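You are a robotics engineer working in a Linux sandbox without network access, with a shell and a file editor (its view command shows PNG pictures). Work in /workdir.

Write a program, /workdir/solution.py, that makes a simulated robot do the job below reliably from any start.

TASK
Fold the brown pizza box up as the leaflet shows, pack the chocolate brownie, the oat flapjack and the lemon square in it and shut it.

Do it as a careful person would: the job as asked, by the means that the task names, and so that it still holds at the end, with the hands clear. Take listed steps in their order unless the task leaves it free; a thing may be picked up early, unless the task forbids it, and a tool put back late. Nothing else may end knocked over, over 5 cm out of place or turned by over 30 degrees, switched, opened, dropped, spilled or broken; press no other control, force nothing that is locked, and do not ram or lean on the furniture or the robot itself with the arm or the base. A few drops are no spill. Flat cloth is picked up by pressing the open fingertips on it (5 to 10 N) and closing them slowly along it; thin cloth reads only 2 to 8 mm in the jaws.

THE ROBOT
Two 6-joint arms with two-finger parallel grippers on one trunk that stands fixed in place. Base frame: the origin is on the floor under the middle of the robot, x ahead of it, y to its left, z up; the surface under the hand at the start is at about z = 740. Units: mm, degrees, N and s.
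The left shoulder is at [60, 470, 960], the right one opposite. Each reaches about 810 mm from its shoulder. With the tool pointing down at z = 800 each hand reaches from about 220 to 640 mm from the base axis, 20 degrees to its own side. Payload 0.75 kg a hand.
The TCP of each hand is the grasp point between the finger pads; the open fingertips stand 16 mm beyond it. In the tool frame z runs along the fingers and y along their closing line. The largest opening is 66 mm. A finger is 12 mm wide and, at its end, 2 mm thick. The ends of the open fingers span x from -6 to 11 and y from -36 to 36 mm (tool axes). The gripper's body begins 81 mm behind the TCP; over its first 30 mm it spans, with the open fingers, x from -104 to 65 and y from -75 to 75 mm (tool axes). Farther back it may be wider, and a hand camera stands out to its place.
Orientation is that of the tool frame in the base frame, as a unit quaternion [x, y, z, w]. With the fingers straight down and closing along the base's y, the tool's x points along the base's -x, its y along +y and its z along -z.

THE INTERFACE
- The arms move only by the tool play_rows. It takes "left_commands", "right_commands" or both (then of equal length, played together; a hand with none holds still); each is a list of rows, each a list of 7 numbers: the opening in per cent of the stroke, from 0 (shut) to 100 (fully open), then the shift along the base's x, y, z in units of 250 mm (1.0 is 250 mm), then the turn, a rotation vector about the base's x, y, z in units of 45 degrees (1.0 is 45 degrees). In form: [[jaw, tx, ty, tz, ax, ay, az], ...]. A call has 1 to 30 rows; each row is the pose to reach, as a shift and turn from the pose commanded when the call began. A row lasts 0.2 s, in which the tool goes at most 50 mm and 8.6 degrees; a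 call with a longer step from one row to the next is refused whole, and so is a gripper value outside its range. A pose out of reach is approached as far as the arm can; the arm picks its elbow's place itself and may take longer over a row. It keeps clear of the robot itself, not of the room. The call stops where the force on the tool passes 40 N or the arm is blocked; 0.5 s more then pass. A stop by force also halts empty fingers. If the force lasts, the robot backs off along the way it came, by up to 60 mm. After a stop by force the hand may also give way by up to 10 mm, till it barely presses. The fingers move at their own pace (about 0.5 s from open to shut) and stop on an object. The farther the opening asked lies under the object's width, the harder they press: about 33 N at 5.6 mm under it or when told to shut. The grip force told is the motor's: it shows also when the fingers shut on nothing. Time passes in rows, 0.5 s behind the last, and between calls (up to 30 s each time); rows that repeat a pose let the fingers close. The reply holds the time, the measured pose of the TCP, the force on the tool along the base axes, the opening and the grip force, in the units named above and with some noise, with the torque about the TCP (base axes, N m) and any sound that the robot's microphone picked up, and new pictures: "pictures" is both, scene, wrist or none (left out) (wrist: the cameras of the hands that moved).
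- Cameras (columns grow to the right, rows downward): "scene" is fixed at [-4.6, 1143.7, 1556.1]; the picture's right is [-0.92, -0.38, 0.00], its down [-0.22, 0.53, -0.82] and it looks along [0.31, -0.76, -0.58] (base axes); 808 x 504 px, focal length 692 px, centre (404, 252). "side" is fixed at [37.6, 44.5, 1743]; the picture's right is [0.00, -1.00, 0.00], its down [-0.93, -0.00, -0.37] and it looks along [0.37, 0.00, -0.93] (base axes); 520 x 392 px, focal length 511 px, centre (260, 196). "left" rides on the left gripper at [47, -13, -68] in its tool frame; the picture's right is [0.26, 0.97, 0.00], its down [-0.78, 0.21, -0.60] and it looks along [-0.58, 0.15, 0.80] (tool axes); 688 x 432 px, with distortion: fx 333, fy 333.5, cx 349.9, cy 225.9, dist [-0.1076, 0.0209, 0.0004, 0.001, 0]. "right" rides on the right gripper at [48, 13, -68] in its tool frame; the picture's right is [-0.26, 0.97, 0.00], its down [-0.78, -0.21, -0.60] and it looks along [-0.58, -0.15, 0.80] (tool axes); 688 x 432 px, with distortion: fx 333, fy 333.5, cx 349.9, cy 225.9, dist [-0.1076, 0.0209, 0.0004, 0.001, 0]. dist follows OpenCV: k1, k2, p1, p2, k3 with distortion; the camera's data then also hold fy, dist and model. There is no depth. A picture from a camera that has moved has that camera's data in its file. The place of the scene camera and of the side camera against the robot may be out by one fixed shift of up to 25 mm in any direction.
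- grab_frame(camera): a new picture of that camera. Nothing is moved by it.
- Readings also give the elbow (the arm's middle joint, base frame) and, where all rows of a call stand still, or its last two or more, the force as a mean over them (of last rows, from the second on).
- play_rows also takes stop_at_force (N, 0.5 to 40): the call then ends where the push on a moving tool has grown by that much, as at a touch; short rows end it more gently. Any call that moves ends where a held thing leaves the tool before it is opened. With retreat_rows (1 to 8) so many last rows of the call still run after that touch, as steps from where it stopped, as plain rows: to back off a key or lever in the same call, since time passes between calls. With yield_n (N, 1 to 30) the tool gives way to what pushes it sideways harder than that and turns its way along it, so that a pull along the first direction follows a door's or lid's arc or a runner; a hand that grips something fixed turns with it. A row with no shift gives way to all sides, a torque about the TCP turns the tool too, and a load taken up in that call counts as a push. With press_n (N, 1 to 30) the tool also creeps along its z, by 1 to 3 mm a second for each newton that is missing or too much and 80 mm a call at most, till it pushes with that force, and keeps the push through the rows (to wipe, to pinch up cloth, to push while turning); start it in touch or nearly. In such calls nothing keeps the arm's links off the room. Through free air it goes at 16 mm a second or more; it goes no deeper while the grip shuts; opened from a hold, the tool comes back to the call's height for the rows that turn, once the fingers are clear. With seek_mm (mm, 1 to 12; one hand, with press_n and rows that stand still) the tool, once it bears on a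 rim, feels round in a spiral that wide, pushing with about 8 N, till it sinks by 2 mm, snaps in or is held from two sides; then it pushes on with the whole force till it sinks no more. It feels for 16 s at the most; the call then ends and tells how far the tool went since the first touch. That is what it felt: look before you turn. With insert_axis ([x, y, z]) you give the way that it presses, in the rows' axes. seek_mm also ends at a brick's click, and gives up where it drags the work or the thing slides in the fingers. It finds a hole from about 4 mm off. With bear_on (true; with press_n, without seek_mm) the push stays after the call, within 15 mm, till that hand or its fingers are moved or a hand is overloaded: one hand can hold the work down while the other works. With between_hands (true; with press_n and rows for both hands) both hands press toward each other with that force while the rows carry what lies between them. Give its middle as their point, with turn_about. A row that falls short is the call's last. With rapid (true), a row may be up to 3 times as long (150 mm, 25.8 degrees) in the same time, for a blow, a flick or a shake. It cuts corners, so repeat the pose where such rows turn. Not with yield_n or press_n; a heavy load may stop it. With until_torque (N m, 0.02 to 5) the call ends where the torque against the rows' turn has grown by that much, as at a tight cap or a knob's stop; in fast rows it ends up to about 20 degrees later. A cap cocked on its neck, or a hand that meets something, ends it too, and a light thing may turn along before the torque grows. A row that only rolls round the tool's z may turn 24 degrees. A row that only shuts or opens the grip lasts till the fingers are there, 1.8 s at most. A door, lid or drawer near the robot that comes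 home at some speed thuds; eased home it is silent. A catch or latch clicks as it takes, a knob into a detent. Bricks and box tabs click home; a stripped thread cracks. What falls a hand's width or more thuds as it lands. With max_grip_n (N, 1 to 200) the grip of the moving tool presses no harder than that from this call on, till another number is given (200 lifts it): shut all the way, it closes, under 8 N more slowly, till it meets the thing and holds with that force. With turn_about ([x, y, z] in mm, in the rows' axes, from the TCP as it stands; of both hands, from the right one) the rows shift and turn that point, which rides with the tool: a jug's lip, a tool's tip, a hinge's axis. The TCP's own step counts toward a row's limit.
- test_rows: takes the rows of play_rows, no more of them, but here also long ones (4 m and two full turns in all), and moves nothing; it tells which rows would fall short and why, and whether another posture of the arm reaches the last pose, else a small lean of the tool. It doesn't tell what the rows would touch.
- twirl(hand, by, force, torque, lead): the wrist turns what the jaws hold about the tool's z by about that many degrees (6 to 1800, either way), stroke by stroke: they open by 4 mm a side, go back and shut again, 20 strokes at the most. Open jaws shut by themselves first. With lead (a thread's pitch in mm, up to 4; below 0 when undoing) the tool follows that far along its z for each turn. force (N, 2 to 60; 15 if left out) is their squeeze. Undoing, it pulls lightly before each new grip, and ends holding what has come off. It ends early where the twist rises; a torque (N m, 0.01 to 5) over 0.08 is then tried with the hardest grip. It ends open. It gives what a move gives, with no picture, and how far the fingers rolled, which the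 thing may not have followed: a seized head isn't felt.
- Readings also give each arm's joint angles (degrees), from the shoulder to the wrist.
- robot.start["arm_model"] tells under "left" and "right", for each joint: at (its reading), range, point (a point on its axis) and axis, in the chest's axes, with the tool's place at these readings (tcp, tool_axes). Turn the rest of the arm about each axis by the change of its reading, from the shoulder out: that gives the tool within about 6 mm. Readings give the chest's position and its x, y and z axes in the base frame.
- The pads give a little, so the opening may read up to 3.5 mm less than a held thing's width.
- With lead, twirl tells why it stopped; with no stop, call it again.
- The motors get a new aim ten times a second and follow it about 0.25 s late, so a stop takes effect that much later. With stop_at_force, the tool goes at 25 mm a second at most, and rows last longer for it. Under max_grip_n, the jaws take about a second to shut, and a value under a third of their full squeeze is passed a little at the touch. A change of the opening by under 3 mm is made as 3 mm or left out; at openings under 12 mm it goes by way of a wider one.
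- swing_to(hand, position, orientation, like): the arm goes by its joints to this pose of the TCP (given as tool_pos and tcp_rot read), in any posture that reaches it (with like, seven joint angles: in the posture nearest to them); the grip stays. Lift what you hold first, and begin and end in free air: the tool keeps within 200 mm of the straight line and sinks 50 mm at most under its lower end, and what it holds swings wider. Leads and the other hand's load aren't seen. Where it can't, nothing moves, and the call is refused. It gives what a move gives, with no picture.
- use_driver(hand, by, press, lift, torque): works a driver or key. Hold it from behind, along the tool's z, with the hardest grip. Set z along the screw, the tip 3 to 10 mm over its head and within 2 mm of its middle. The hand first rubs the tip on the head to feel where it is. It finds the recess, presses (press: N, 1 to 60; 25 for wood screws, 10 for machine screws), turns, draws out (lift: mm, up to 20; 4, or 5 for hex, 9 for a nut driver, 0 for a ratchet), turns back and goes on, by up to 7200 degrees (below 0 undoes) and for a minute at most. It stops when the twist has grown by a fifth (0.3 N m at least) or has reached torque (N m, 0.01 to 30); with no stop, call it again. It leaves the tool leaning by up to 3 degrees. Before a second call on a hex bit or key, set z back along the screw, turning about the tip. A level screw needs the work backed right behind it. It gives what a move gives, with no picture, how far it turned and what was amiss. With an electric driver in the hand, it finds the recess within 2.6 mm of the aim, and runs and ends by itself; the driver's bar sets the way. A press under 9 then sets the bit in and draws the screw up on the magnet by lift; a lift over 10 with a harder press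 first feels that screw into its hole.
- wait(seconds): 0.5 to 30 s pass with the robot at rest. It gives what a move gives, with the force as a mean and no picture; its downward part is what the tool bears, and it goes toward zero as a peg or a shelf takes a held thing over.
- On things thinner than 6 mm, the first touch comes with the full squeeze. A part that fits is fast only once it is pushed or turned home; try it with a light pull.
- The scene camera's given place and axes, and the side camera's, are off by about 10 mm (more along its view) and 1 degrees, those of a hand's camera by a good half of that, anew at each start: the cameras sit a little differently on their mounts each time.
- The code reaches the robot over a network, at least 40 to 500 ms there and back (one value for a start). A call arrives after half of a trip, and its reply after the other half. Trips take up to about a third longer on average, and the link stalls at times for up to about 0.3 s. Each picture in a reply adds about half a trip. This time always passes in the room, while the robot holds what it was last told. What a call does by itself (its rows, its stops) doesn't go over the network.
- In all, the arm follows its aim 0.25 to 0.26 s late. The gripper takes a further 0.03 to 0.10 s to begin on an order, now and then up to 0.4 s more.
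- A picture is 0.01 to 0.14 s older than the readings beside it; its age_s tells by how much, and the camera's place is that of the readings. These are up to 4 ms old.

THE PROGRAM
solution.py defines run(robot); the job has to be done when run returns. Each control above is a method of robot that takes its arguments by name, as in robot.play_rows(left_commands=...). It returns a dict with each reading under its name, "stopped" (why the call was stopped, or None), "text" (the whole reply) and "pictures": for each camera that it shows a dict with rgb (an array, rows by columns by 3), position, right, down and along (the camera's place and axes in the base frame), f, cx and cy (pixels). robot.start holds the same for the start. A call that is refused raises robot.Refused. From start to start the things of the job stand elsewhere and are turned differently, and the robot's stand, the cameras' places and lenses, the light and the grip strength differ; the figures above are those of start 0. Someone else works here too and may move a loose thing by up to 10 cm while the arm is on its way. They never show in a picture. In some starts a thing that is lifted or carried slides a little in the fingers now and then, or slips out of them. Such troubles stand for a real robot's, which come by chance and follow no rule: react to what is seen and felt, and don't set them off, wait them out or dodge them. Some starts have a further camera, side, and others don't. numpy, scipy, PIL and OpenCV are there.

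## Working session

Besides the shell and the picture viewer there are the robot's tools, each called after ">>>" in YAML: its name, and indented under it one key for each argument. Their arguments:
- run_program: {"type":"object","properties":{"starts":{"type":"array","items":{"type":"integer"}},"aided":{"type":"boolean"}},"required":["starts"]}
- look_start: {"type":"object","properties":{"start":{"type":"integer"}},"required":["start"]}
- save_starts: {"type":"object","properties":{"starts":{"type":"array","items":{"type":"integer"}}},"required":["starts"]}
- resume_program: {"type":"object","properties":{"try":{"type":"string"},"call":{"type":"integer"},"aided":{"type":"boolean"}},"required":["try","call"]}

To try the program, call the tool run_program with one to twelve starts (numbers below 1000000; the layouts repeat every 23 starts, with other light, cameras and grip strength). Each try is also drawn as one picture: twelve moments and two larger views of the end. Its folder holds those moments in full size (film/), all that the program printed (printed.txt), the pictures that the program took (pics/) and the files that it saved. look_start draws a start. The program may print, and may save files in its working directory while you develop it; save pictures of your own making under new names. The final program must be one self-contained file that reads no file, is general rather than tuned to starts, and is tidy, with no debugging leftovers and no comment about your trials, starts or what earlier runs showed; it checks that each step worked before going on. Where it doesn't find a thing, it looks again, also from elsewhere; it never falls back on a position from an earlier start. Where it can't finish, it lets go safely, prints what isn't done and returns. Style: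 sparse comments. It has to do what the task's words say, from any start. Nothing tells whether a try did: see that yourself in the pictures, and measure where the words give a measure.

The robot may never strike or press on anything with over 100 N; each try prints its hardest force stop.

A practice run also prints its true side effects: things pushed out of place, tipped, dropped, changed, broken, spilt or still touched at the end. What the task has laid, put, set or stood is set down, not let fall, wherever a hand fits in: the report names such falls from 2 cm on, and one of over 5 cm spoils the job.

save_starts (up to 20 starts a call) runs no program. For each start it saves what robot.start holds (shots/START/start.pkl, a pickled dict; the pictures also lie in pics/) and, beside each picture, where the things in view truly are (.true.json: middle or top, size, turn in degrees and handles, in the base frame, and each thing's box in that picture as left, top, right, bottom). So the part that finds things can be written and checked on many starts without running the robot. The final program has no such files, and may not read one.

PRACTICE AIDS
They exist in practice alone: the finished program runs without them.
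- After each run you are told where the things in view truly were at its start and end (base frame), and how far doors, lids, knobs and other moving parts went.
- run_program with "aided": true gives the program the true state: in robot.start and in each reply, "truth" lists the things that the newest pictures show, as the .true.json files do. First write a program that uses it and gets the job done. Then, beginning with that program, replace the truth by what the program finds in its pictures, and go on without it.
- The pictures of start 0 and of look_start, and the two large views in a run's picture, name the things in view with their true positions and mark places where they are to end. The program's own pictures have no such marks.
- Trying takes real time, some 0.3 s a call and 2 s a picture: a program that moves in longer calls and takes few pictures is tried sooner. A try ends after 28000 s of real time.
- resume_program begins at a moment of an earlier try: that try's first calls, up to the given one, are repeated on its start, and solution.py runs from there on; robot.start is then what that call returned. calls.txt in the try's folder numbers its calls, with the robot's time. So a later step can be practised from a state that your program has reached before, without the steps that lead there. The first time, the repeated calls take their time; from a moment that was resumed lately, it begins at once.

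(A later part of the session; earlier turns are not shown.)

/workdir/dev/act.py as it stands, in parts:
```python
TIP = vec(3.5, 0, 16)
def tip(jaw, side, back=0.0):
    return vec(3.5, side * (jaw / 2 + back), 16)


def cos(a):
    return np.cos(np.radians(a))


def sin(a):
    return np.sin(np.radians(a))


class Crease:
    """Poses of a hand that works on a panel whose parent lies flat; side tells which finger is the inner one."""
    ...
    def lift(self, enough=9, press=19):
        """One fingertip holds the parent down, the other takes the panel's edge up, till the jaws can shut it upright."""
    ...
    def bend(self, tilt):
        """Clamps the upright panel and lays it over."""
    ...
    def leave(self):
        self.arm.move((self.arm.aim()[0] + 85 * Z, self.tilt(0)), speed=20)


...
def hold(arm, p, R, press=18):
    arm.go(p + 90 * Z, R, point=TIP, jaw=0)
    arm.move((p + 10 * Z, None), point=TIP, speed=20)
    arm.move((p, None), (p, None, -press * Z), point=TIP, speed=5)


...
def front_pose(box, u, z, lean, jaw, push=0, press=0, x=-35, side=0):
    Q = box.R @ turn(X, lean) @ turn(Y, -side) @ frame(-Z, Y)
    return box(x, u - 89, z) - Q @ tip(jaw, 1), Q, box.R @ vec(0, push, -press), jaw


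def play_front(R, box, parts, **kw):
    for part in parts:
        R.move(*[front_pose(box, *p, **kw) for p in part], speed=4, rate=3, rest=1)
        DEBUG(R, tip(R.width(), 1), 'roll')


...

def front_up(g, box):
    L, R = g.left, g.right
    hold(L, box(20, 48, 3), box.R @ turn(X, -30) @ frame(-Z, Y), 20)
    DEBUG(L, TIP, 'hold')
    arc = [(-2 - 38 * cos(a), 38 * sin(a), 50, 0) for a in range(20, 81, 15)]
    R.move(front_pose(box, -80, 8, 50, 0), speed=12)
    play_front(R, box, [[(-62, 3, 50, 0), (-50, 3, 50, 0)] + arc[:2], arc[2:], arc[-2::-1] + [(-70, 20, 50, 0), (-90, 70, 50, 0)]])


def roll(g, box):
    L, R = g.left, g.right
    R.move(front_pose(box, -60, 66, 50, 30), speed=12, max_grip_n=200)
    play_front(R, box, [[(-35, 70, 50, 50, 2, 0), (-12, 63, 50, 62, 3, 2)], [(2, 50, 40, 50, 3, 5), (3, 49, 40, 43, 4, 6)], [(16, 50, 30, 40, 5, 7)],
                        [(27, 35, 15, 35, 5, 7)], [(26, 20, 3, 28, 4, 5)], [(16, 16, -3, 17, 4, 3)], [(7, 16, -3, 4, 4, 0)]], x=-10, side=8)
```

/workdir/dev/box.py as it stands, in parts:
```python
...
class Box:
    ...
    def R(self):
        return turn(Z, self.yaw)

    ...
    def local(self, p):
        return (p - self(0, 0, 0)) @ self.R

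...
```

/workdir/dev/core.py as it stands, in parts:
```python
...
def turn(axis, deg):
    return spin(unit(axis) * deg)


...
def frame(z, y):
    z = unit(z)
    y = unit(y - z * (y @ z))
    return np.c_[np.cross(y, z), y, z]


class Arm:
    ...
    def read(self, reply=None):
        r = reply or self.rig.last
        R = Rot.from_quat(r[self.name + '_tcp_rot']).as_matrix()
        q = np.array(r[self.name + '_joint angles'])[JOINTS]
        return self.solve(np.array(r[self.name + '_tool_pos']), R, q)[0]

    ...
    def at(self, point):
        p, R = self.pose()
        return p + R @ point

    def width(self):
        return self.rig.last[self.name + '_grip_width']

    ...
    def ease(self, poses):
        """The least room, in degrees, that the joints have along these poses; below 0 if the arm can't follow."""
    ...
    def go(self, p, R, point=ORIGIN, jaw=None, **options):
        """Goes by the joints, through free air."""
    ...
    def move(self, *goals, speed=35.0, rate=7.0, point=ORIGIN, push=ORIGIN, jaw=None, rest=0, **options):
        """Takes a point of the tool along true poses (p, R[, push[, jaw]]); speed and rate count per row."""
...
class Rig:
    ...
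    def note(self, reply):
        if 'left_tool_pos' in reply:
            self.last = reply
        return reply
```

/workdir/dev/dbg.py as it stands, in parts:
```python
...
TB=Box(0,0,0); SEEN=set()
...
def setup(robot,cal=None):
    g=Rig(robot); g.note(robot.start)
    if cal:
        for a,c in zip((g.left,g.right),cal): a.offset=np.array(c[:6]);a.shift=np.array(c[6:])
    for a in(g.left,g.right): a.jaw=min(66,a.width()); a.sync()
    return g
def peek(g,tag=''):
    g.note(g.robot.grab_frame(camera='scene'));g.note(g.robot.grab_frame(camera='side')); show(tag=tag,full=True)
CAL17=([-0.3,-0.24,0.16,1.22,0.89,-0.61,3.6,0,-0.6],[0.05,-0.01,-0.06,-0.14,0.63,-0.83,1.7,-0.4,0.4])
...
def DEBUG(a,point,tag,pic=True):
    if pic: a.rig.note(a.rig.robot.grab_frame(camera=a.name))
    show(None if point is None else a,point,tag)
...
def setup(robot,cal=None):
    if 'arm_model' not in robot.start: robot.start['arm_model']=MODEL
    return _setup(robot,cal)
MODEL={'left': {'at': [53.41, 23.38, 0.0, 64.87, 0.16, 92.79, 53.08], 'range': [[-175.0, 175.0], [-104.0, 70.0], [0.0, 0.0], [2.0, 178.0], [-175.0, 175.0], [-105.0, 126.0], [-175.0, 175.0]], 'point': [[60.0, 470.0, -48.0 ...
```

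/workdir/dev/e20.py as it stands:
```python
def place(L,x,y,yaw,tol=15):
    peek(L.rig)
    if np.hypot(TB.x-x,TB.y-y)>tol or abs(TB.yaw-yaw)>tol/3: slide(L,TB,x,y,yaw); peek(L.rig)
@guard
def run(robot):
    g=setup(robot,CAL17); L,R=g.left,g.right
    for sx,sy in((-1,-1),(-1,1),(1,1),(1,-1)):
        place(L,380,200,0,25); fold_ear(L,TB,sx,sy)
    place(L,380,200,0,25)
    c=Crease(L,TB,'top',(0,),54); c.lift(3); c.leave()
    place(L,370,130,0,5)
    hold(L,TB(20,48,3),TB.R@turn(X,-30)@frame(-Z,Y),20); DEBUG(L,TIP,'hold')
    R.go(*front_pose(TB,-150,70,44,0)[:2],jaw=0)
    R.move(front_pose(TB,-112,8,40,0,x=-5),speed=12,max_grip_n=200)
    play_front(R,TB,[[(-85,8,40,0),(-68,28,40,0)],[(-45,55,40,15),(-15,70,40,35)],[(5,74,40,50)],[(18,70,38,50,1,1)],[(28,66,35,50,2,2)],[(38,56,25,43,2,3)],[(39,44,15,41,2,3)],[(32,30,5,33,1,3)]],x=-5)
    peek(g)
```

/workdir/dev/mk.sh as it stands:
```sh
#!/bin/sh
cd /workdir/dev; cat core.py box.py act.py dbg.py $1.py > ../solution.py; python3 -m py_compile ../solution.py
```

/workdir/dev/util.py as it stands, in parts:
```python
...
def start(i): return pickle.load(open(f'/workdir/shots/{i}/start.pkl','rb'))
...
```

View /workdir/tmp/m.png

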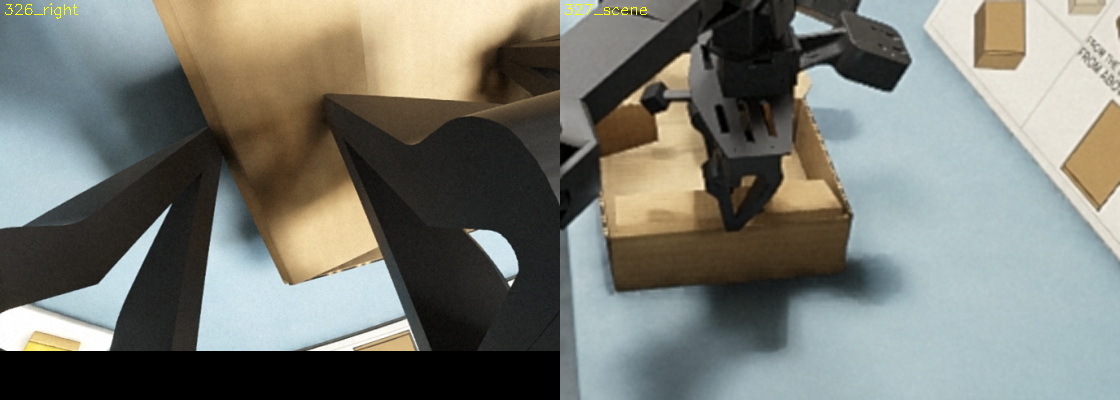

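```bash
cd /workdir; cat > dev/e21.py <<'E'
def resume(robot,cal,keep=()):
    if 'arm_model' not in robot.start: robot.start['arm_model']=MODEL
    g=Rig(robot); g.note(robot.start)
    for a,c in zip((g.left,g.right),cal):
        a.offset=np.array(c[:6]);a.shift=np.array(c[6:]); a.jaw=min(66,a.width())
        a.cmd=keep[a.name]; a.q=a.read()+a.offset
    return g
@guard
def run(robot):
    g=resume(robot,CAL17,CMDS); L,R=g.left,g.right; peek(g)
    for k in range(12):
        u,z=(TB.local(R.at(tip(R.width(),1)))+89*Y)[1:]
        phi=np.degrees(np.arctan2(51-z,u-6)); r=np.hypot(51-z,u-6)
        if phi>80: break
        if k: phi+=10
        lean=np.interp(phi,(0,60),(12,-3)); N=4 if k==0 else 9
        u,z=6+r*cos(phi),51-r*sin(phi)
        jaw=(u+2)/cos(lean)+np.interp(phi,(30,60),(4,0))
        R.move(front_pose(TB,u,z,lean,jaw,-N*sin(phi)*np.interp(phi,(30,60),(1,0)),N*cos(phi),x=0),speed=4,rate=3,rest=1)
        DEBUG(R,tip(R.width(),1),f'phi {phi:.0f} r {r:.0f}')
    peek(g)
E
cat > dev/cmds.py <<'E'
import pickle,sys,numpy as np
np.set_printoptions(precision=9)
L=pickle.load(open(f'/workdir/runs/{sys.argv[1]}/log.pkl','rb'))
c=L[int(sys.argv[2])]['cmds']
print('CMDS={'+','.join(f"'{k}':(np.array({v[0].tolist()}),np.array({v[1].tolist()}))" for k,v in c.items())+'}')
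E
python3 dev/cmds.py 032_start17 -1 >> dev/e21.py; dev/mk.sh e21
```

```text
(no output)
```

>>> resume_program:
  try: "032_start17"
  call: 289
  aided: true

```text
start 17: the program ran to its end; ended at 557 s after 6 calls; force stops 0; side effects: bake box is still touched; bake box inner is still touched; picture: runs/033_start17/film.png
truly, at the start (base frame, mm): brown pizza box middle [465.0, 60.0, 741.0], turned -6.0 degrees; chocolate brownie middle [407.0, -283.0, 758.0], turned -52.0 degrees; brown pizza box inside top [465.0, 62.0, 743.0], turned -6.0 degrees; oat flapjack middle [476.0, -241.0, 757.0], turned -62.0 degrees; lemon square middle [544.0, -199.0, 757.0], turned -55.0 degrees; brown pizza box left side middle [357.0, 70.0, 741.0], turned to 0.0 degrees (shut 90.0, open 0.0); white serving board middle [476.0, -241.0, 744.0], turned -58.0 degrees; brown pizza box inner wall middle [449.0, -107.0, 741.0], turned to 0.0 degrees (shut 90.0, open 0.0); brown pizza box left back ear middle [368.0, 183.0, 741.0], turned to 0.0 degrees (shut 90.0, open 0.0); brown pizza box wall top middle [451.0, -80.0, 741.0], turned to -0.0 degrees (shut 90.0, open 0.0); brown pizza box left front ear middle [346.0, -44.0, 741.0], turned to -0.0 degrees (shut 90.0, open 0.0); brown pizza box front wall middle [454.0, -53.0, 741.0], turned to -0.0 degrees (shut 90.0, open 0.0); brown pizza box back wall middle [476.0, 173.0, 741.0], turned to -0.0 degrees (shut 90.0, open 0.0); brown pizza box left lid wing middle [389.0, 293.0, 741.0], turned to 0.0 degrees (shut 90.0, open 0.0); brown pizza box right front ear middle [561.0, -65.0, 741.0], turned to -0.0 degrees (shut 90.0, open 0.0); brown pizza box lid middle [486.0, 280.0, 741.0], turned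 to 0.0 degrees (shut 90.0, open 0.0)
truly, at the end (base frame, mm): brown pizza box middle [374.0, 133.0, 741.0], turned 1.0 degrees; chocolate brownie middle [407.0, -283.0, 758.0], turned -52.0 degrees; brown pizza box inside top [374.0, 135.0, 743.0], turned 1.0 degrees; oat flapjack middle [476.0, -241.0, 757.0], turned -62.0 degrees; lemon square middle [544.0, -199.0, 757.0], turned -55.0 degrees; brown pizza box wall top middle [376.0, 44.0, 792.0], turned to 53.9 degrees (shut 90.0, open 0.0); brown pizza box inner wall middle [376.0, 66.0, 780.0], turned to 75.6 degrees (shut 90.0, open 0.0); brown pizza box front wall middle [376.0, 43.0, 766.0], turned to 87.0 degrees (shut 90.0, open 0.0); brown pizza box right back ear middle [435.0, 233.0, 767.0], turned to 62.0 degrees (shut 90.0, open 0.0); brown pizza box right front ear middle [433.0, 48.0, 768.0], turned to 89.2 degrees (shut 90.0, open 0.0); brown pizza box back wall middle [372.0, 247.0, 742.0], turned to 0.0 degrees (shut 90.0, open 0.0); brown pizza box left front ear middle [319.0, 46.0, 768.0], turned to 89.2 degrees (shut 90.0, open 0.0); brown pizza box right side middle [461.0, 135.0, 766.0], turned to 85.1 degrees (shut 90.0, open 0.0); brown pizza box left back ear middle [313.0, 224.0, 768.0], turned to 76.2 degrees (shut 90.0, open 0.0); brown pizza box left side middle [288.0, 131.0, 766.0], turned to 85.1 degrees (shut 90.0, open 0.0); brown pizza box lid middle [370.0, 355.0, 742.0], turned to -0.0 degrees (shut 90.0, open 0.0)
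truly, parts that move: brown pizza box left side turns from 90 (shut) to 0 (open) degrees: 0 at the start, 0 to 90.7 on the way, 85.1 at the end; brown pizza box inner wall turns from 90 (shut) to 0 (open) degrees: 0 at the start, -1.2 to 75.6 on the way, 75.6 at the end; brown pizza box left back ear turns from 90 (shut) to 0 (open) degrees: 0 at the start, -0.9 to 144.2 on the way, 76.2 at the end; brown pizza box wall top turns from 90 (shut) to 0 (open) degrees: -0 at the start, -0 to 58.2 on the way, 53.9 at the end; brown pizza box left front ear turns from 90 (shut) to 0 (open) degrees: -0 at the start, -0.9 to 141.2 on the way, 89.2 at the end; brown pizza box front wall turns from 90 (shut) to 0 (open) degrees: -0 at the start, -0.1 to 93.5 on the way, 87 at the end; brown pizza box back wall turns from 90 (shut) to 0 (open) degrees: -0 at the start, -0.5 to 0.4 on the way, 0 at the end; brown pizza box left lid wing turns from 90 (shut) to 0 (open) degrees: 0 at the start, 0 to 0 on the way, 0 at the end
2  box 374,133,1 LS=84 RS=84 FW=92 WT=45 IW=52 LFE=110 RFE=110 LBE=76 RBE=62
4 phi 2 r 31 r[  2 -53  48] F[ 9 13  0] w44/0 FW=86 WT=56 IW=47 LFE=91 RFE=89
6 phi 15 r 30 r[  2 -58  34] F[-6 -6  6] w42/1 WT=54 IW=75 LFE=89
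TROUBLE the right hand cannot reach [379.  56. 785.]
```

```bash
cd /workdir; sed -i 's/N\*cos(phi),x=0)/N*cos(phi),x=0,side=np.interp(k,(0,2),(0,18)))/' dev/e21.py; dev/mk.sh e21
```

```text
(no output)
```

>>> resume_program:
  try: "032_start17"
  call: 289
  aided: true

```text
start 17: the program ran to its end; ended at 565 s after 15 calls; force stops 0; side effects: bake box is still touched; bake box front is still touched; bake box inner is still touched; picture: runs/034_start17/film.png
truly, at the start (base frame, mm): brown pizza box middle [465.0, 60.0, 741.0], turned -6.0 degrees; chocolate brownie middle [407.0, -283.0, 758.0], turned -52.0 degrees; brown pizza box inside top [465.0, 62.0, 743.0], turned -6.0 degrees; oat flapjack middle [476.0, -241.0, 757.0], turned -62.0 degrees; lemon square middle [544.0, -199.0, 757.0], turned -55.0 degrees; brown pizza box left side middle [357.0, 70.0, 741.0], turned to 0.0 degrees (shut 90.0, open 0.0); white serving board middle [476.0, -241.0, 744.0], turned -58.0 degrees; brown pizza box inner wall middle [449.0, -107.0, 741.0], turned to 0.0 degrees (shut 90.0, open 0.0); brown pizza box left back ear middle [368.0, 183.0, 741.0], turned to 0.0 degrees (shut 90.0, open 0.0); brown pizza box wall top middle [451.0, -80.0, 741.0], turned to -0.0 degrees (shut 90.0, open 0.0); brown pizza box left front ear middle [346.0, -44.0, 741.0], turned to -0.0 degrees (shut 90.0, open 0.0); brown pizza box front wall middle [454.0, -53.0, 741.0], turned to -0.0 degrees (shut 90.0, open 0.0); brown pizza box back wall middle [476.0, 173.0, 741.0], turned to -0.0 degrees (shut 90.0, open 0.0); brown pizza box left lid wing middle [389.0, 293.0, 741.0], turned to 0.0 degrees (shut 90.0, open 0.0); brown pizza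 box right front ear middle [561.0, -65.0, 741.0], turned to -0.0 degrees (shut 90.0, open 0.0); brown pizza box lid middle [486.0, 280.0, 741.0], turned to 0.0 degrees (shut 90.0, open 0.0)
truly, at the end (base frame, mm): brown pizza box middle [375.0, 133.0, 742.0], turned 1.0 degrees; chocolate brownie middle [407.0, -283.0, 758.0], turned -52.0 degrees; brown pizza box inside top [375.0, 135.0, 743.0], turned 1.0 degrees; oat flapjack middle [476.0, -241.0, 757.0], turned -62.0 degrees; lemon square middle [544.0, -199.0, 757.0], turned -55.0 degrees; brown pizza box inner wall middle [377.0, 54.0, 770.0], turned to 111.7 degrees (shut 90.0, open 0.0); brown pizza box front wall middle [377.0, 44.0, 766.0], turned to 90.4 degrees (shut 90.0, open 0.0); brown pizza box wall top middle [377.0, 48.0, 792.0], turned to 59.8 degrees (shut 90.0, open 0.0); brown pizza box right back ear middle [434.0, 233.0, 766.0], turned to 61.7 degrees (shut 90.0, open 0.0); brown pizza box right front ear middle [433.0, 49.0, 767.0], turned to 90.5 degrees (shut 90.0, open 0.0); brown pizza box back wall middle [372.0, 247.0, 741.0], turned to 0.2 degrees (shut 90.0, open 0.0); brown pizza box right side middle [460.0, 135.0, 766.0], turned to 87.8 degrees (shut 90.0, open 0.0); brown pizza box left back ear middle [314.0, 224.0, 766.0], turned to 76.2 degrees (shut 90.0, open 0.0); brown pizza box left side middle [290.0, 131.0, 766.0], turned to 87.8 degrees (shut 90.0, open 0.0); brown pizza box lid middle [370.0, 354.0, 741.0], turned to -0.0 degrees (shut 90.0, open 0.0); brown pizza box right lid wing middle [468.0, 360.0, 742.0], turned to 0.1 degrees (shut 90.0, open 0.0)
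truly, parts that move: brown pizza box left side turns from 90 (shut) to 0 (open) degrees: 0 at the start, 0 to 87.8 on the way, 87.8 at the end; brown pizza box inner wall turns from 90 (shut) to 0 (open) degrees: 0 at the start, 0 to 111.7 on the way, 111.7 at the end; brown pizza box left back ear turns from 90 (shut) to 0 (open) degrees: 0 at the start, 0 to 76.2 on the way, 76.2 at the end; brown pizza box wall top turns from 90 (shut) to 0 (open) degrees: -0 at the start, -0 to 60.6 on the way, 59.8 at the end; brown pizza box left front ear turns from 90 (shut) to 0 (open) degrees: -0 at the start, -0 to -0 on the way, -0 at the end; brown pizza box front wall turns from 90 (shut) to 0 (open) degrees: -0 at the start, -0 to 91.8 on the way, 90.4 at the end; brown pizza box back wall turns from 90 (shut) to 0 (open) degrees: -0 at the start, -0 to 0.2 on the way, 0.2 at the end; brown pizza box left lid wing turns from 90 (shut) to 0 (open) degrees: 0 at the start, 0 to 0 on the way, 0 at the end
2  box 374,133,1 LS=84 RS=84 FW=92 WT=45 IW=52 RFE=110 LBE=76 RBE=62
4 phi 2 r 31 r[  2 -53  48] F[ 9 13  0] w44/0 FW=86 WT=56 IW=47 RFE=89
6 phi 15 r 30 r[  2 -57  37] F[ 7 12  1] w42/1 WT=59 IW=66
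8 phi 39 r 29 r[  1 -64  25] F[-2 -2  6] w33/1 LS=86 RS=86 FW=88 WT=57 IW=90
10 phi 64 r 32 r[  1 -71  20] F[ -6 -13   6] w22/2 WT=58 IW=101
13 phi 78 r 33 r[  0 -78  19] F[ 8 16 -6] w14/4 box 375,133,1 LS=88 RS=88 FW=90 WT=60 IW=112 RFE=91
15  box 375,133,1 LS=88 RS=88 FW=90 WT=60 IW=112 RFE=91 LBE=76 RBE=62
```

```bash
cd /workdir; tail -1 runs/034_start17/calls.txt; python3 - <<'E'
s=open('/workdir/dev/e21.py').read()
r=s[:s.index('@guard')]
open('/workdir/dev/dbg.py','a').write(r)
open('/workdir/dev/e22.py','w').write('''@guard
def run(robot):
    g=resume(robot,CAL17,CMDS); L,R=g.left,g.right; peek(g)
    for jaw,z,press in((9,18,2),(6,18,3),(0,18,3),(0,17,8),(0,15,14)):
        R.move(front_pose(TB,9,z,-2,jaw,0,press,x=0,side=18),speed=4,rate=3,rest=2)
        DEBUG(R,tip(R.width(),1),f'jaw {jaw}')
    R.move(front_pose(TB,30,19,-2,50,0,0,x=0,side=18),speed=4,rate=3,rest=2); DEBUG(R,tip(R.width(),1),f'open')
    peek(g)
''')
E
python3 dev/cmds.py 034_start17 -1 >> dev/e22.py; dev/mk.sh e22
```

```text
304 564.5 s grab_frame
```

>>> resume_program:
  try: "034_start17"
  call: 304
  aided: true

```text
start 17: the program ran to its end; ended at 570 s after 9 calls; force stops 0; side effects: bake box is still touched; bake box front is still touched; bake box inner is still touched; picture: runs/035_start17/film.png
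truly, at the start (base frame, mm): brown pizza box middle [465.0, 60.0, 741.0], turned -6.0 degrees; chocolate brownie middle [407.0, -283.0, 758.0], turned -52.0 degrees; brown pizza box inside top [465.0, 62.0, 743.0], turned -6.0 degrees; oat flapjack middle [476.0, -241.0, 757.0], turned -62.0 degrees; lemon square middle [544.0, -199.0, 757.0], turned -55.0 degrees; brown pizza box left side middle [357.0, 70.0, 741.0], turned to 0.0 degrees (shut 90.0, open 0.0); white serving board middle [476.0, -241.0, 744.0], turned -58.0 degrees; brown pizza box inner wall middle [449.0, -107.0, 741.0], turned to 0.0 degrees (shut 90.0, open 0.0); brown pizza box left back ear middle [368.0, 183.0, 741.0], turned to 0.0 degrees (shut 90.0, open 0.0); brown pizza box wall top middle [451.0, -80.0, 741.0], turned to -0.0 degrees (shut 90.0, open 0.0); brown pizza box left front ear middle [346.0, -44.0, 741.0], turned to -0.0 degrees (shut 90.0, open 0.0); brown pizza box front wall middle [454.0, -53.0, 741.0], turned to -0.0 degrees (shut 90.0, open 0.0); brown pizza box back wall middle [476.0, 173.0, 741.0], turned to -0.0 degrees (shut 90.0, open 0.0); brown pizza box left lid wing middle [389.0, 293.0, 741.0], turned to 0.0 degrees (shut 90.0, open 0.0); brown pizza box right front ear middle [561.0, -65.0, 741.0], turned to -0.0 degrees (shut 90.0, open 0.0); brown pizza box lid middle [486.0, 280.0, 741.0], turned to 0.0 degrees (shut 90.0, open 0.0)
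truly, at the end (base frame, mm): brown pizza box middle [380.0, 146.0, 743.0], turned 2.0 degrees; chocolate brownie middle [407.0, -283.0, 758.0], turned -52.0 degrees; brown pizza box inside top [380.0, 148.0, 745.0], turned 2.0 degrees; oat flapjack middle [476.0, -241.0, 757.0], turned -62.0 degrees; lemon square middle [544.0, -199.0, 757.0], turned -55.0 degrees; brown pizza box inner wall middle [384.0, 64.0, 772.0], turned to 119.8 degrees (shut 90.0, open 0.0); brown pizza box front wall middle [384.0, 58.0, 769.0], turned to 90.5 degrees (shut 90.0, open 0.0); brown pizza box wall top middle [384.0, 61.0, 794.0], turned to 59.7 degrees (shut 90.0, open 0.0); brown pizza box right front ear middle [439.0, 63.0, 770.0], turned to 90.0 degrees (shut 90.0, open 0.0); brown pizza box right back ear middle [437.0, 247.0, 766.0], turned to 61.7 degrees (shut 90.0, open 0.0); brown pizza box back wall middle [375.0, 259.0, 742.0], turned to 1.0 degrees (shut 90.0, open 0.0); brown pizza box right side middle [465.0, 150.0, 767.0], turned to 87.9 degrees (shut 90.0, open 0.0); brown pizza box left back ear middle [318.0, 236.0, 766.0], turned to 76.2 degrees (shut 90.0, open 0.0); brown pizza box left side middle [295.0, 143.0, 767.0], turned to 87.9 degrees (shut 90.0, open 0.0); brown pizza box lid middle [371.0, 367.0, 742.0], turned to 0.0 degrees (shut 90.0, open 0.0); brown pizza box right lid wing middle [469.0, 374.0, 742.0], turned to 0.1 degrees (shut 90.0, open 0.0)
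truly, parts that move: brown pizza box left side turns from 90 (shut) to 0 (open) degrees: 0 at the start, 0 to 87.9 on the way, 87.9 at the end; brown pizza box inner wall turns from 90 (shut) to 0 (open) degrees: 0 at the start, 0 to 119.8 on the way, 119.8 at the end; brown pizza box left back ear turns from 90 (shut) to 0 (open) degrees: 0 at the start, 0 to 76.2 on the way, 76.2 at the end; brown pizza box wall top turns from 90 (shut) to 0 (open) degrees: -0 at the start, -0 to 60.6 on the way, 59.7 at the end; brown pizza box left front ear turns from 90 (shut) to 0 (open) degrees: -0 at the start, -0 to -0 on the way, -0 at the end; brown pizza box front wall turns from 90 (shut) to 0 (open) degrees: -0 at the start, -0 to 91.8 on the way, 90.5 at the end; brown pizza box back wall turns from 90 (shut) to 0 (open) degrees: -0 at the start, -0 to 1.1 on the way, 1 at the end; brown pizza box left lid wing turns from 90 (shut) to 0 (open) degrees: 0 at the start, 0 to 0 on the way, 0 at the end
2  box 375,133,1 LS=88 RS=88 FW=90 WT=60 IW=112 RFE=90 LBE=76 RBE=62
5 jaw 9 r[  1 -82  21] F[ 4  8 -5] w9/6 box 376,135,1 IW=120
7 jaw 6 r[  0 -83  24] F[ -8 -16   1] w8/17 box 378,139,2 z2 t1 BW=1
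9 jaw 0 r[  1 -83  23] F[ -9 -16   2] w8/32 box 380,146,2 z2 t1
TROUBLE the right hand cannot reach [381.  67. 773.]
```

```bash
cd /workdir; python3 - <<'E'
s=open('/workdir/dev/e20.py').read()
open('/workdir/dev/dbg.py','a').write(s[:s.index('@guard')])
open('/workdir/dev/e23.py','w').write('''@guard
def run(robot):
    g=setup(robot,CAL17); L,R=g.left,g.right; peek(g)
    c=Crease(L,TB,'top',(0,),54); c.lift(); c.bend(10); c.leave(); peek(g)
    place(L,370,110,0,5)
''')
E
sed -n 214,220p runs/032_start17/calls.txt; dev/mk.sh e23
```

```text
214 449.5 s play_rows
215 449.6 s grab_frame
216 449.7 s grab_frame
217 453.1 s play_rows
218 453.2 s grab_frame
219 454.8 s play_rows
220 457.2 s play_rows
```

>>> resume_program:
  try: "032_start17"
  call: 216
  aided: true

```text
start 17: the program ran to its end; ended at 548 s after 74 calls; force stops 0; side effects: none; picture: runs/036_start17/film.png
truly, at the start (base frame, mm): brown pizza box middle [465.0, 60.0, 741.0], turned -6.0 degrees; chocolate brownie middle [407.0, -283.0, 758.0], turned -52.0 degrees; brown pizza box inside top [465.0, 62.0, 743.0], turned -6.0 degrees; oat flapjack middle [476.0, -241.0, 757.0], turned -62.0 degrees; lemon square middle [544.0, -199.0, 757.0], turned -55.0 degrees; brown pizza box left side middle [357.0, 70.0, 741.0], turned to 0.0 degrees (shut 90.0, open 0.0); white serving board middle [476.0, -241.0, 744.0], turned -58.0 degrees; brown pizza box inner wall middle [449.0, -107.0, 741.0], turned to 0.0 degrees (shut 90.0, open 0.0); brown pizza box left back ear middle [368.0, 183.0, 741.0], turned to 0.0 degrees (shut 90.0, open 0.0); brown pizza box wall top middle [451.0, -80.0, 741.0], turned to -0.0 degrees (shut 90.0, open 0.0); brown pizza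 box left front ear middle [346.0, -44.0, 741.0], turned to -0.0 degrees (shut 90.0, open 0.0); brown pizza box front wall middle [454.0, -53.0, 741.0], turned to -0.0 degrees (shut 90.0, open 0.0); brown pizza box back wall middle [476.0, 173.0, 741.0], turned to -0.0 degrees (shut 90.0, open 0.0); brown pizza box left lid wing middle [389.0, 293.0, 741.0], turned to 0.0 degrees (shut 90.0, open 0.0); brown pizza box right front ear middle [561.0, -65.0, 741.0], turned to -0.0 degrees (shut 90.0, open 0.0); brown pizza box lid middle [486.0, 280.0, 741.0], turned to 0.0 degrees (shut 90.0, open 0.0)
truly, at the end (base frame, mm): brown pizza box middle [372.0, 112.0, 742.0], turned 1.0 degrees; chocolate brownie middle [407.0, -283.0, 758.0], turned -52.0 degrees; brown pizza box inside top [372.0, 114.0, 743.0], turned 1.0 degrees; oat flapjack middle [476.0, -241.0, 757.0], turned -62.0 degrees; lemon square middle [544.0, -199.0, 757.0], turned -55.0 degrees; brown pizza box left side middle [284.0, 111.0, 765.0], turned to 81.2 degrees (shut 90.0, open 0.0); brown pizza box left front ear middle [313.0, 18.0, 770.0], turned to 75.1 degrees (shut 90.0, open 0.0); brown pizza box left back ear middle [309.0, 204.0, 769.0], turned to 76.2 degrees (shut 90.0, open 0.0); brown pizza box front wall middle [373.0, -1.0, 742.0], turned to 0.0 degrees (shut 90.0, open 0.0); brown pizza box back wall middle [371.0, 226.0, 741.0], turned to -0.0 degrees (shut 90.0, open 0.0); brown pizza box inner wall middle [373.0, -41.0, 767.0], turned to 15.3 degrees (shut 90.0, open 0.0); brown pizza box wall top middle [373.0, -27.0, 744.0], turned to 47.0 degrees (shut 90.0, open 0.0); brown pizza box right front ear middle [434.0, 18.0, 770.0], turned to 72.3 degrees (shut 90.0, open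 0.0); brown pizza box right back ear middle [434.0, 205.0, 770.0], turned to 75.8 degrees (shut 90.0, open 0.0); brown pizza box right side middle [460.0, 113.0, 765.0], turned to 79.0 degrees (shut 90.0, open 0.0); brown pizza box left lid wing middle [272.0, 336.0, 742.0], turned to 0.1 degrees (shut 90.0, open 0.0)
truly, parts that move: brown pizza box left side turns from 90 (shut) to 0 (open) degrees: 0 at the start, 0 to 90.7 on the way, 81.2 at the end; brown pizza box inner wall turns from 90 (shut) to 0 (open) degrees: 0 at the start, -1.2 to 36.6 on the way, 15.3 at the end; brown pizza box left back ear turns from 90 (shut) to 0 (open) degrees: 0 at the start, -0.9 to 144.2 on the way, 76.2 at the end; brown pizza box wall top turns from 90 (shut) to 0 (open) degrees: -0 at the start, -0 to 92.3 on the way, 47 at the end; brown pizza box left front ear turns from 90 (shut) to 0 (open) degrees: -0 at the start, -0.9 to 141.2 on the way, 75.1 at the end; brown pizza box front wall turns from 90 (shut) to 0 (open) degrees: -0 at the start, -1.1 to 0.5 on the way, 0 at the end; brown pizza box back wall turns from 90 (shut) to 0 (open) degrees: -0 at the start, -0.5 to 0.4 on the way, -0 at the end; brown pizza box left lid wing turns from 90 (shut) to 0 (open) degrees: 0 at the start, 0 to 0.1 on the way, 0.1 at the end
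4  box 379,199,0 LS=81 RS=79 LFE=76 RFE=72 LBE=77 RBE=77
top 17 0 0 1
6 rest
11 stroke 60.4 l[   0 -135    3] F[ 1 -4  7] w37/0 box 379,202,-1 WT=7 IW=-1
14 rest box 379,203,-1
19 stroke 58.7 l[   1 -139    4] F[ 6 -8  9] w48/9 box 379,208,-2 WT=31 IW=18
22 rest box 377,211,-2 WT=8 IW=2
29 stroke 63.7 l[   0 -140    4] F[ 3 -5 11] w48/9 box 376,222,-3 WT=34 IW=15
32 rest box 376,223,-3 WT=11 IW=4
38 stroke 48.2 l[  -1 -144    5] F[ 4 -6 20] w41/15 box 376,231,-3 WT=27 IW=35
41 rest box 376,229,-3 FW=-1 WT=11 IW=12
48 stroke 39.6 l[   1 -136    4] F[ 3 -1 15] w4/15 box 376,230,-3 FW=-0 WT=92 IW=36
51 rest box 377,232,-3 WT=46 IW=20
56 shut l[   2 -121    3] F[-2  5 21] w22/5 box 378,224,-3 WT=56 IW=23
59 deep l[   1 -139    4] F[ 6 -8  3] w3/33 box 378,235,-4 WT=89 IW=16
64  box 379,245,-4 LS=81 RS=79 WT=47 IW=15 LFE=75 RFE=72 LBE=76 RBE=76
66  box 379,245,-4 LS=81 RS=79 WT=47 IW=15 LFE=75 RFE=72 LBE=76 RBE=76
74  box 372,112,1 LS=81 RS=79 WT=47 IW=15 LFE=75 RFE=72 LBE=76 RBE=76
```

```bash
cd /workdir; python3 - <<'E'
s=open('/workdir/dev/act.py').read()
s=s[:s.index('def front_up')]+'''def roll(g, box):
    L, R = g.left, g.right
    side = next(s for s in range(0, 40, 5) if R.ease([front_pose(box, 30, 10, -3, 30, x=0, side=s)[:2]]) > 0)
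    print('side', side)
    hold(L, box(10, 48, 3), box.R @ turn(X, -30) @ frame(-Z, Y), 20)
    DEBUG(L, TIP, 'hold')
    R.go(*front_pose(box, -100, 70, 48, 0, x=0)[:2], jaw=0)
    R.move(front_pose(box, -75, 4, 48, 0, x=0), speed=12, max_grip_n=200)
    arc = [(-3 - 40 * cos(a), 40 * sin(a), 48, 0, 3 * sin(a)) for a in (10, 22, 34, 46, 58)]
    play_front(R, box, [[(-58, 3, 48, 0), (-50, 3, 48, 0, 3)] + arc[:2], arc[2:], [(-16, 50, 45, 8, 3), (0, 62, 42, 25, 3)], [(18, 66, 38, 42, 2)], [(32, 60, 28, 45, 0, 3)]], x=0)
    for k in range(14):
        u, z = (box.local(R.at(tip(R.width(), 1))) + 89 * Y)[1:]
        phi, r = np.degrees(np.arctan2(51 - z, u - 6)), np.hypot(51 - z, u - 6)
        if phi > 72:
            break
        phi += 10
        lean = np.interp(phi, (-10, 60), (25, -2))
        r += np.clip(33 - r, -1, 1)
        u, z = 6 + r * cos(phi), 51 - r * sin(phi)
        jaw = (u + 2) / cos(lean) + np.interp(phi, (30, 60), (4, 0))
        pull = 8 * sin(phi) * np.interp(phi, (30, 60), (1, 0))
        R.move(front_pose(box, u, z, lean, jaw, -pull, 8 * cos(phi), x=0, side=side * np.clip(phi / 30, 0, 1)), speed=4, rate=3, rest=1)
        DEBUG(R, tip(R.width(), 1), f'phi {phi:.0f} r {r:.0f}')
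    for jaw in (14, 9, 0):
        R.move(front_pose(box, jaw and jaw - 1.5 or 7.5, 17, -2, jaw, 0, 2, x=0, side=side), speed=4, rate=3, rest=2)
        DEBUG(R, tip(R.width(), 1), f'jaw {jaw}')
    R.move(front_pose(box, 25, 19, -2, 40, x=0, side=side), speed=4, rate=3, rest=2)
    DEBUG(R, tip(R.width(), 1), f'open')
'''
open('/workdir/dev/act.py','w').write(s)
open('/workdir/dev/e24.py','w').write('''@guard
def run(robot):
    g=setup(robot,CAL17); L,R=g.left,g.right; peek(g)
    roll(g,TB); peek(g)
''')
E
tail -1 runs/036_start17/calls.txt; dev/mk.sh e24
```

```text
290 547.8 s grab_frame
```

>>> resume_program:
  try: "036_start17"
  call: 290
  aided: true

```text
start 17: the program ran to its end; ended at 595 s after 49 calls; force stops 1, the hardest at 42 N; side effects: bake box is still touched; bake box inner is still touched; picture: runs/037_start17/film.png
truly, at the start (base frame, mm): brown pizza box middle [465.0, 60.0, 741.0], turned -6.0 degrees; chocolate brownie middle [407.0, -283.0, 758.0], turned -52.0 degrees; brown pizza box inside top [465.0, 62.0, 743.0], turned -6.0 degrees; oat flapjack middle [476.0, -241.0, 757.0], turned -62.0 degrees; lemon square middle [544.0, -199.0, 757.0], turned -55.0 degrees; brown pizza box left side middle [357.0, 70.0, 741.0], turned to 0.0 degrees (shut 90.0, open 0.0); white serving board middle [476.0, -241.0, 744.0], turned -58.0 degrees; brown pizza box inner wall middle [449.0, -107.0, 741.0], turned to 0.0 degrees (shut 90.0, open 0.0); brown pizza box left back ear middle [368.0, 183.0, 741.0], turned to 0.0 degrees (shut 90.0, open 0.0); brown pizza box wall top middle [451.0, -80.0, 741.0], turned to -0.0 degrees (shut 90.0, open 0.0); brown pizza box left front ear middle [346.0,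 -44.0, 741.0], turned to -0.0 degrees (shut 90.0, open 0.0); brown pizza box front wall middle [454.0, -53.0, 741.0], turned to -0.0 degrees (shut 90.0, open 0.0); brown pizza box back wall middle [476.0, 173.0, 741.0], turned to -0.0 degrees (shut 90.0, open 0.0); brown pizza box left lid wing middle [389.0, 293.0, 741.0], turned to 0.0 degrees (shut 90.0, open 0.0); brown pizza box right front ear middle [561.0, -65.0, 741.0], turned to -0.0 degrees (shut 90.0, open 0.0); brown pizza box lid middle [486.0, 280.0, 741.0], turned to 0.0 degrees (shut 90.0, open 0.0)
truly, at the end (base frame, mm): brown pizza box middle [377.0, 115.0, 741.0], turned 1.0 degrees; chocolate brownie middle [407.0, -283.0, 758.0], turned -52.0 degrees; brown pizza box inside top [377.0, 117.0, 743.0], turned 1.0 degrees; oat flapjack middle [476.0, -241.0, 757.0], turned -62.0 degrees; lemon square middle [544.0, -199.0, 757.0], turned -55.0 degrees; brown pizza box inner wall middle [378.0, 58.0, 792.0], turned to 31.6 degrees (shut 90.0, open 0.0); brown pizza box wall top middle [379.0, 31.0, 791.0], turned to 57.8 degrees (shut 90.0, open 0.0); brown pizza box front wall middle [379.0, 27.0, 766.0], turned to 92.3 degrees (shut 90.0, open 0.0); brown pizza box back wall middle [375.0, 229.0, 741.0], turned to 0.0 degrees (shut 90.0, open 0.0); brown pizza box right back ear middle [436.0, 210.0, 768.0], turned to 73.7 degrees (shut 90.0, open 0.0); brown pizza box right front ear middle [440.0, 45.0, 768.0], turned to 119.3 degrees (shut 90.0, open 0.0); brown pizza box left front ear middle [318.0, 42.0, 768.0], turned to 117.6 degrees (shut 90.0, open 0.0); brown pizza box left back ear middle [315.0, 206.0, 768.0], turned to 76.2 degrees (shut 90.0, open 0.0); brown pizza box right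 side middle [464.0, 117.0, 766.0], turned to 83.9 degrees (shut 90.0, open 0.0); brown pizza box left side middle [291.0, 114.0, 766.0], turned to 84.0 degrees (shut 90.0, open 0.0); brown pizza box lid middle [373.0, 337.0, 741.0], turned to -0.0 degrees (shut 90.0, open 0.0)
truly, parts that move: brown pizza box left side turns from 90 (shut) to 0 (open) degrees: 0 at the start, 0 to 90.1 on the way, 84 at the end; brown pizza box inner wall turns from 90 (shut) to 0 (open) degrees: 0 at the start, -1.2 to 36.7 on the way, 31.6 at the end; brown pizza box left back ear turns from 90 (shut) to 0 (open) degrees: 0 at the start, 0 to 77 on the way, 76.2 at the end; brown pizza box wall top turns from 90 (shut) to 0 (open) degrees: -0 at the start, -0 to 92.3 on the way, 57.8 at the end; brown pizza box left front ear turns from 90 (shut) to 0 (open) degrees: -0 at the start, -0 to 117.6 on the way, 117.6 at the end; brown pizza box front wall turns from 90 (shut) to 0 (open) degrees: -0 at the start, -1.1 to 93.5 on the way, 92.3 at the end; brown pizza box back wall turns from 90 (shut) to 0 (open) degrees: -0 at the start, -0 to 0.1 on the way, 0 at the end; brown pizza box left lid wing turns from 90 (shut) to 0 (open) degrees: 0 at the start, 0 to 0.1 on the way, 0.1 at the end
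4  box 372,112,1 LS=81 RS=79 WT=47 IW=15 LFE=75 RFE=72 LBE=76 RBE=76
side 10
8 hold l[11 50  3] F[-2  0 29] w0/18
12 roll r[   0 -139    4] F[-2 -7 -7] w0/26 box 373,112,1 FW=6 WT=62 IW=18
14 roll r[   4 -128   30] F[ -3 -13  -1] w0/26 box 375,114,2 FW=40 WT=48
16 roll r[ -1 -89  61] F[ 1 -2 -4] w25/0 LS=76 RS=76 FW=76 WT=52 LFE=85 RFE=85
18 roll r[ -2 -69  67] F[-7 -8  4] w42/0 WT=58 IW=22 LFE=91 RFE=92
20 roll r[ -2 -56  60] F[-8 -9  6] w46/1 LS=79 RS=79 FW=87 IW=25 LFE=108 RFE=108
22 phi -8 r 29 r[ -2 -51  56] F[-7 -9 14] w46/2 LS=81 RS=80 FW=92 WT=51 IW=33 LFE=114 RFE=115
24 phi 1 r 33 r[ -3 -49  55] F[-11 -16  19] w49/0 box 376,114,2 FW=94 WT=50 IW=35 LFE=116 RFE=117
26 phi 3 r 33 r[ -3 -49  55] F[-11 -15  20] w48/0 LS=82 IW=36 RBE=75
28 phi 4 r 33 r[ -3 -49  54] F[ -6 -10  23] w48/0 RS=82
30 phi 4 r 33 r[ -3 -50  54] F[ -7 -11  20] w48/0 box 376,115,2
32 phi 5 r 33 r[ -3 -50  54] F[-12 -17  20] w48/0
34 phi 5 r 33 r[ -2 -50  54] F[-12 -18  20] w48/0 box 376,115,1 RFE=118
36 phi 5 r 33 r[ -2 -50  54] F[ 2  0 12] w48/0 WT=51
38 phi 5 r 33 r[ -2 -50  54] F[ 2  1 11] w48/0
40 phi 5 r 33 r[ -2 -50  54] F[ 0  0 10] w48/0
42 phi 5 r 33 r[ -1 -50  54] F[ 0  0 10] w49/0 WT=52
44 phi 5 r 33 r[ -1 -50  54] F[ 0  0 10] w49/0 IW=35
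46 phi 5 r 33 r[ -1 -50  54] F[ 0  0 10] w49/0
48 phi 5 r 33 r[ -1 -50  54] F[ 0 -1 10] w49/0
TROUBLE the right hand was stopped: stopped in row 10 (right hand): the force on the tool passed its limit at 42 N (the readings are from after the stop); the commanded pose is now the measured one
```

```bash
cd /workdir; python3 - <<'E'
s=open('/workdir/dev/act.py').read()
a=s.index("    play_front(R, box, [[(-58, 3, 48, 0)")
s=s[:a]+'''    play_front(R, box, [[(-58, 3, 48, 0), (-50, 3, 48, 0, 3)] + arc + [(-16, 50, 45, 8, 3), (0, 62, 42, 25, 3), (18, 66, 38, 42, 2)]], x=0)
    for t, p in ((0, (24.5, 60, 33, 44, 0, 4)), (.3, (28, 50, 22, 41, 0, 7)), (.7, (29.5, 39, 10, 38, -2, 8)), (1, (25.5, 28.5, 2, 31, -2, 6)), (1, (16.5, 21, -1, 20, 0, 4)),
                 (1, (12, 19, -1, 13, 0, 3)), (1, (9, 18, -1, 8, 0, 3)), (1, (8, 18, -1, 0, 0, 3)), (1, (24, 19, -1, 40))):
        play_front(R, box, [[p]], x=0, side=side * t)
'''
open('/workdir/dev/act.py','w').write(s)
E
dev/mk.sh e24
```

```text
(no output)
```

>>> resume_program:
  try: "036_start17"
  call: 290
  aided: true

```text
start 17: the program ran to its end; ended at 578 s after 20 calls; force stops 1, the hardest at 40 N; side effects: bake box is still touched; bake box roll is still touched; bake box inner is still touched; picture: runs/038_start17/film.png
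truly, at the start (base frame, mm): brown pizza box middle [465.0, 60.0, 741.0], turned -6.0 degrees; chocolate brownie middle [407.0, -283.0, 758.0], turned -52.0 degrees; brown pizza box inside top [465.0, 62.0, 743.0], turned -6.0 degrees; oat flapjack middle [476.0, -241.0, 757.0], turned -62.0 degrees; lemon square middle [544.0, -199.0, 757.0], turned -55.0 degrees; brown pizza box left side middle [357.0, 70.0, 741.0], turned to 0.0 degrees (shut 90.0, open 0.0); white serving board middle [476.0, -241.0, 744.0], turned -58.0 degrees; brown pizza box inner wall middle [449.0, -107.0, 741.0], turned to 0.0 degrees (shut 90.0, open 0.0); brown pizza box left back ear middle [368.0, 183.0, 741.0], turned to 0.0 degrees (shut 90.0, open 0.0); brown pizza box wall top middle [451.0, -80.0, 741.0], turned to -0.0 degrees (shut 90.0, open 0.0); brown pizza box left front ear middle [346.0, -44.0, 741.0], turned to -0.0 degrees (shut 90.0, open 0.0); brown pizza box front wall middle [454.0, -53.0, 741.0], turned to -0.0 degrees (shut 90.0, open 0.0); brown pizza box back wall middle [476.0, 173.0, 741.0], turned to -0.0 degrees (shut 90.0, open 0.0); brown pizza box left lid wing middle [389.0, 293.0, 741.0], turned to 0.0 degrees (shut 90.0, open 0.0); brown pizza box right front ear middle [561.0, -65.0, 741.0], turned to -0.0 degrees (shut 90.0, open 0.0); brown pizza box lid middle [486.0, 280.0, 741.0], turned to 0.0 degrees (shut 90.0, open 0.0)
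truly, at the end (base frame, mm): brown pizza box middle [376.0, 114.0, 741.0], turned 2.0 degrees; chocolate brownie middle [407.0, -283.0, 758.0], turned -52.0 degrees; brown pizza box inside top [376.0, 116.0, 743.0], turned 2.0 degrees; oat flapjack middle [476.0, -241.0, 757.0], turned -62.0 degrees; lemon square middle [544.0, -199.0, 757.0], turned -55.0 degrees; brown pizza box inner wall middle [378.0, 56.0, 793.0], turned to 29.9 degrees (shut 90.0, open 0.0); brown pizza box wall top middle [379.0, 30.0, 791.0], turned to 58.5 degrees (shut 90.0, open 0.0); brown pizza box front wall middle [379.0, 26.0, 766.0], turned to 92.3 degrees (shut 90.0, open 0.0); brown pizza box back wall middle [373.0, 227.0, 742.0], turned to 0.0 degrees (shut 90.0, open 0.0); brown pizza box right back ear middle [435.0, 208.0, 768.0], turned to 74.3 degrees (shut 90.0, open 0.0); brown pizza box left front ear middle [318.0, 40.0, 768.0], turned to 116.4 degrees (shut 90.0, open 0.0); brown pizza box right front ear middle [439.0, 44.0, 768.0], turned to 117.9 degrees (shut 90.0, open 0.0); brown pizza box left back ear middle [313.0, 204.0, 768.0], turned to 76.2 degrees (shut 90.0, open 0.0); brown pizza box right side middle [463.0, 116.0, 766.0], turned to 83.7 degrees (shut 90.0, open 0.0); brown pizza box left side middle [290.0, 112.0, 766.0], turned to 83.8 degrees (shut 90.0, open 0.0); brown pizza box lid middle [371.0, 335.0, 742.0], turned to -0.0 degrees (shut 90.0, open 0.0)
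truly, parts that move: brown pizza box left side turns from 90 (shut) to 0 (open) degrees: 0 at the start, 0 to 83.8 on the way, 83.8 at the end; brown pizza box inner wall turns from 90 (shut) to 0 (open) degrees: 0 at the start, 0 to 39.6 on the way, 29.9 at the end; brown pizza box left back ear turns from 90 (shut) to 0 (open) degrees: 0 at the start, 0 to 76.2 on the way, 76.2 at the end; brown pizza box wall top turns from 90 (shut) to 0 (open) degrees: -0 at the start, -0 to 59.4 on the way, 58.5 at the end; brown pizza box left front ear turns from 90 (shut) to 0 (open) degrees: -0 at the start, -0 to 116.4 on the way, 116.4 at the end; brown pizza box front wall turns from 90 (shut) to 0 (open) degrees: -0 at the start, -0 to 92.6 on the way, 92.3 at the end; brown pizza box back wall turns from 90 (shut) to 0 (open) degrees: -0 at the start, -0 to 0.1 on the way, 0 at the end; brown pizza box left lid wing turns from 90 (shut) to 0 (open) degrees: 0 at the start, 0 to 0.1 on the way, 0.1 at the end
4  box 372,112,1 LS=81 RS=79 WT=47 IW=15 LFE=75 RFE=72 LBE=76 RBE=76
side 10
8 hold l[10 50  3] F[ 0 -1 27] w0/18 box 373,111,1
13 roll r[ -6 -72  67] F[-6 -9  4] w42/0 box 376,114,2 LS=76 RS=76 FW=73 WT=59 IW=22 LFE=88 RFE=89
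15 roll r[ -6 -61  60] F[-8 -7  9] w43/2 LS=79 RS=79 FW=83 IW=27 LFE=103 RFE=104
17 roll r[ -6 -54  55] F[-7 -8 14] w41/4 LS=82 RS=82 FW=90 WT=55 IW=35 LFE=113 RFE=114
19 roll r[ -6 -52  53] F[-12 -12  23] w39/3 LS=83 RS=83 FW=93 WT=51 IW=40 LFE=116 RFE=117 RBE=75
TROUBLE the right hand was stopped: stopped in row 4 (right hand): the force on the tool passed its limit at 40 N (the readings are from after the stop); the commanded pose is now the measured one
```

```bash
cd /workdir; sed -i 's/hold(L, box(10, 48, 3), box.R @ turn(X, -30)/hold(L, box(0, 25, 3), box.R @ turn(X, -27)/' dev/act.py; dev/mk.sh e24
```

```text
(no output)
```

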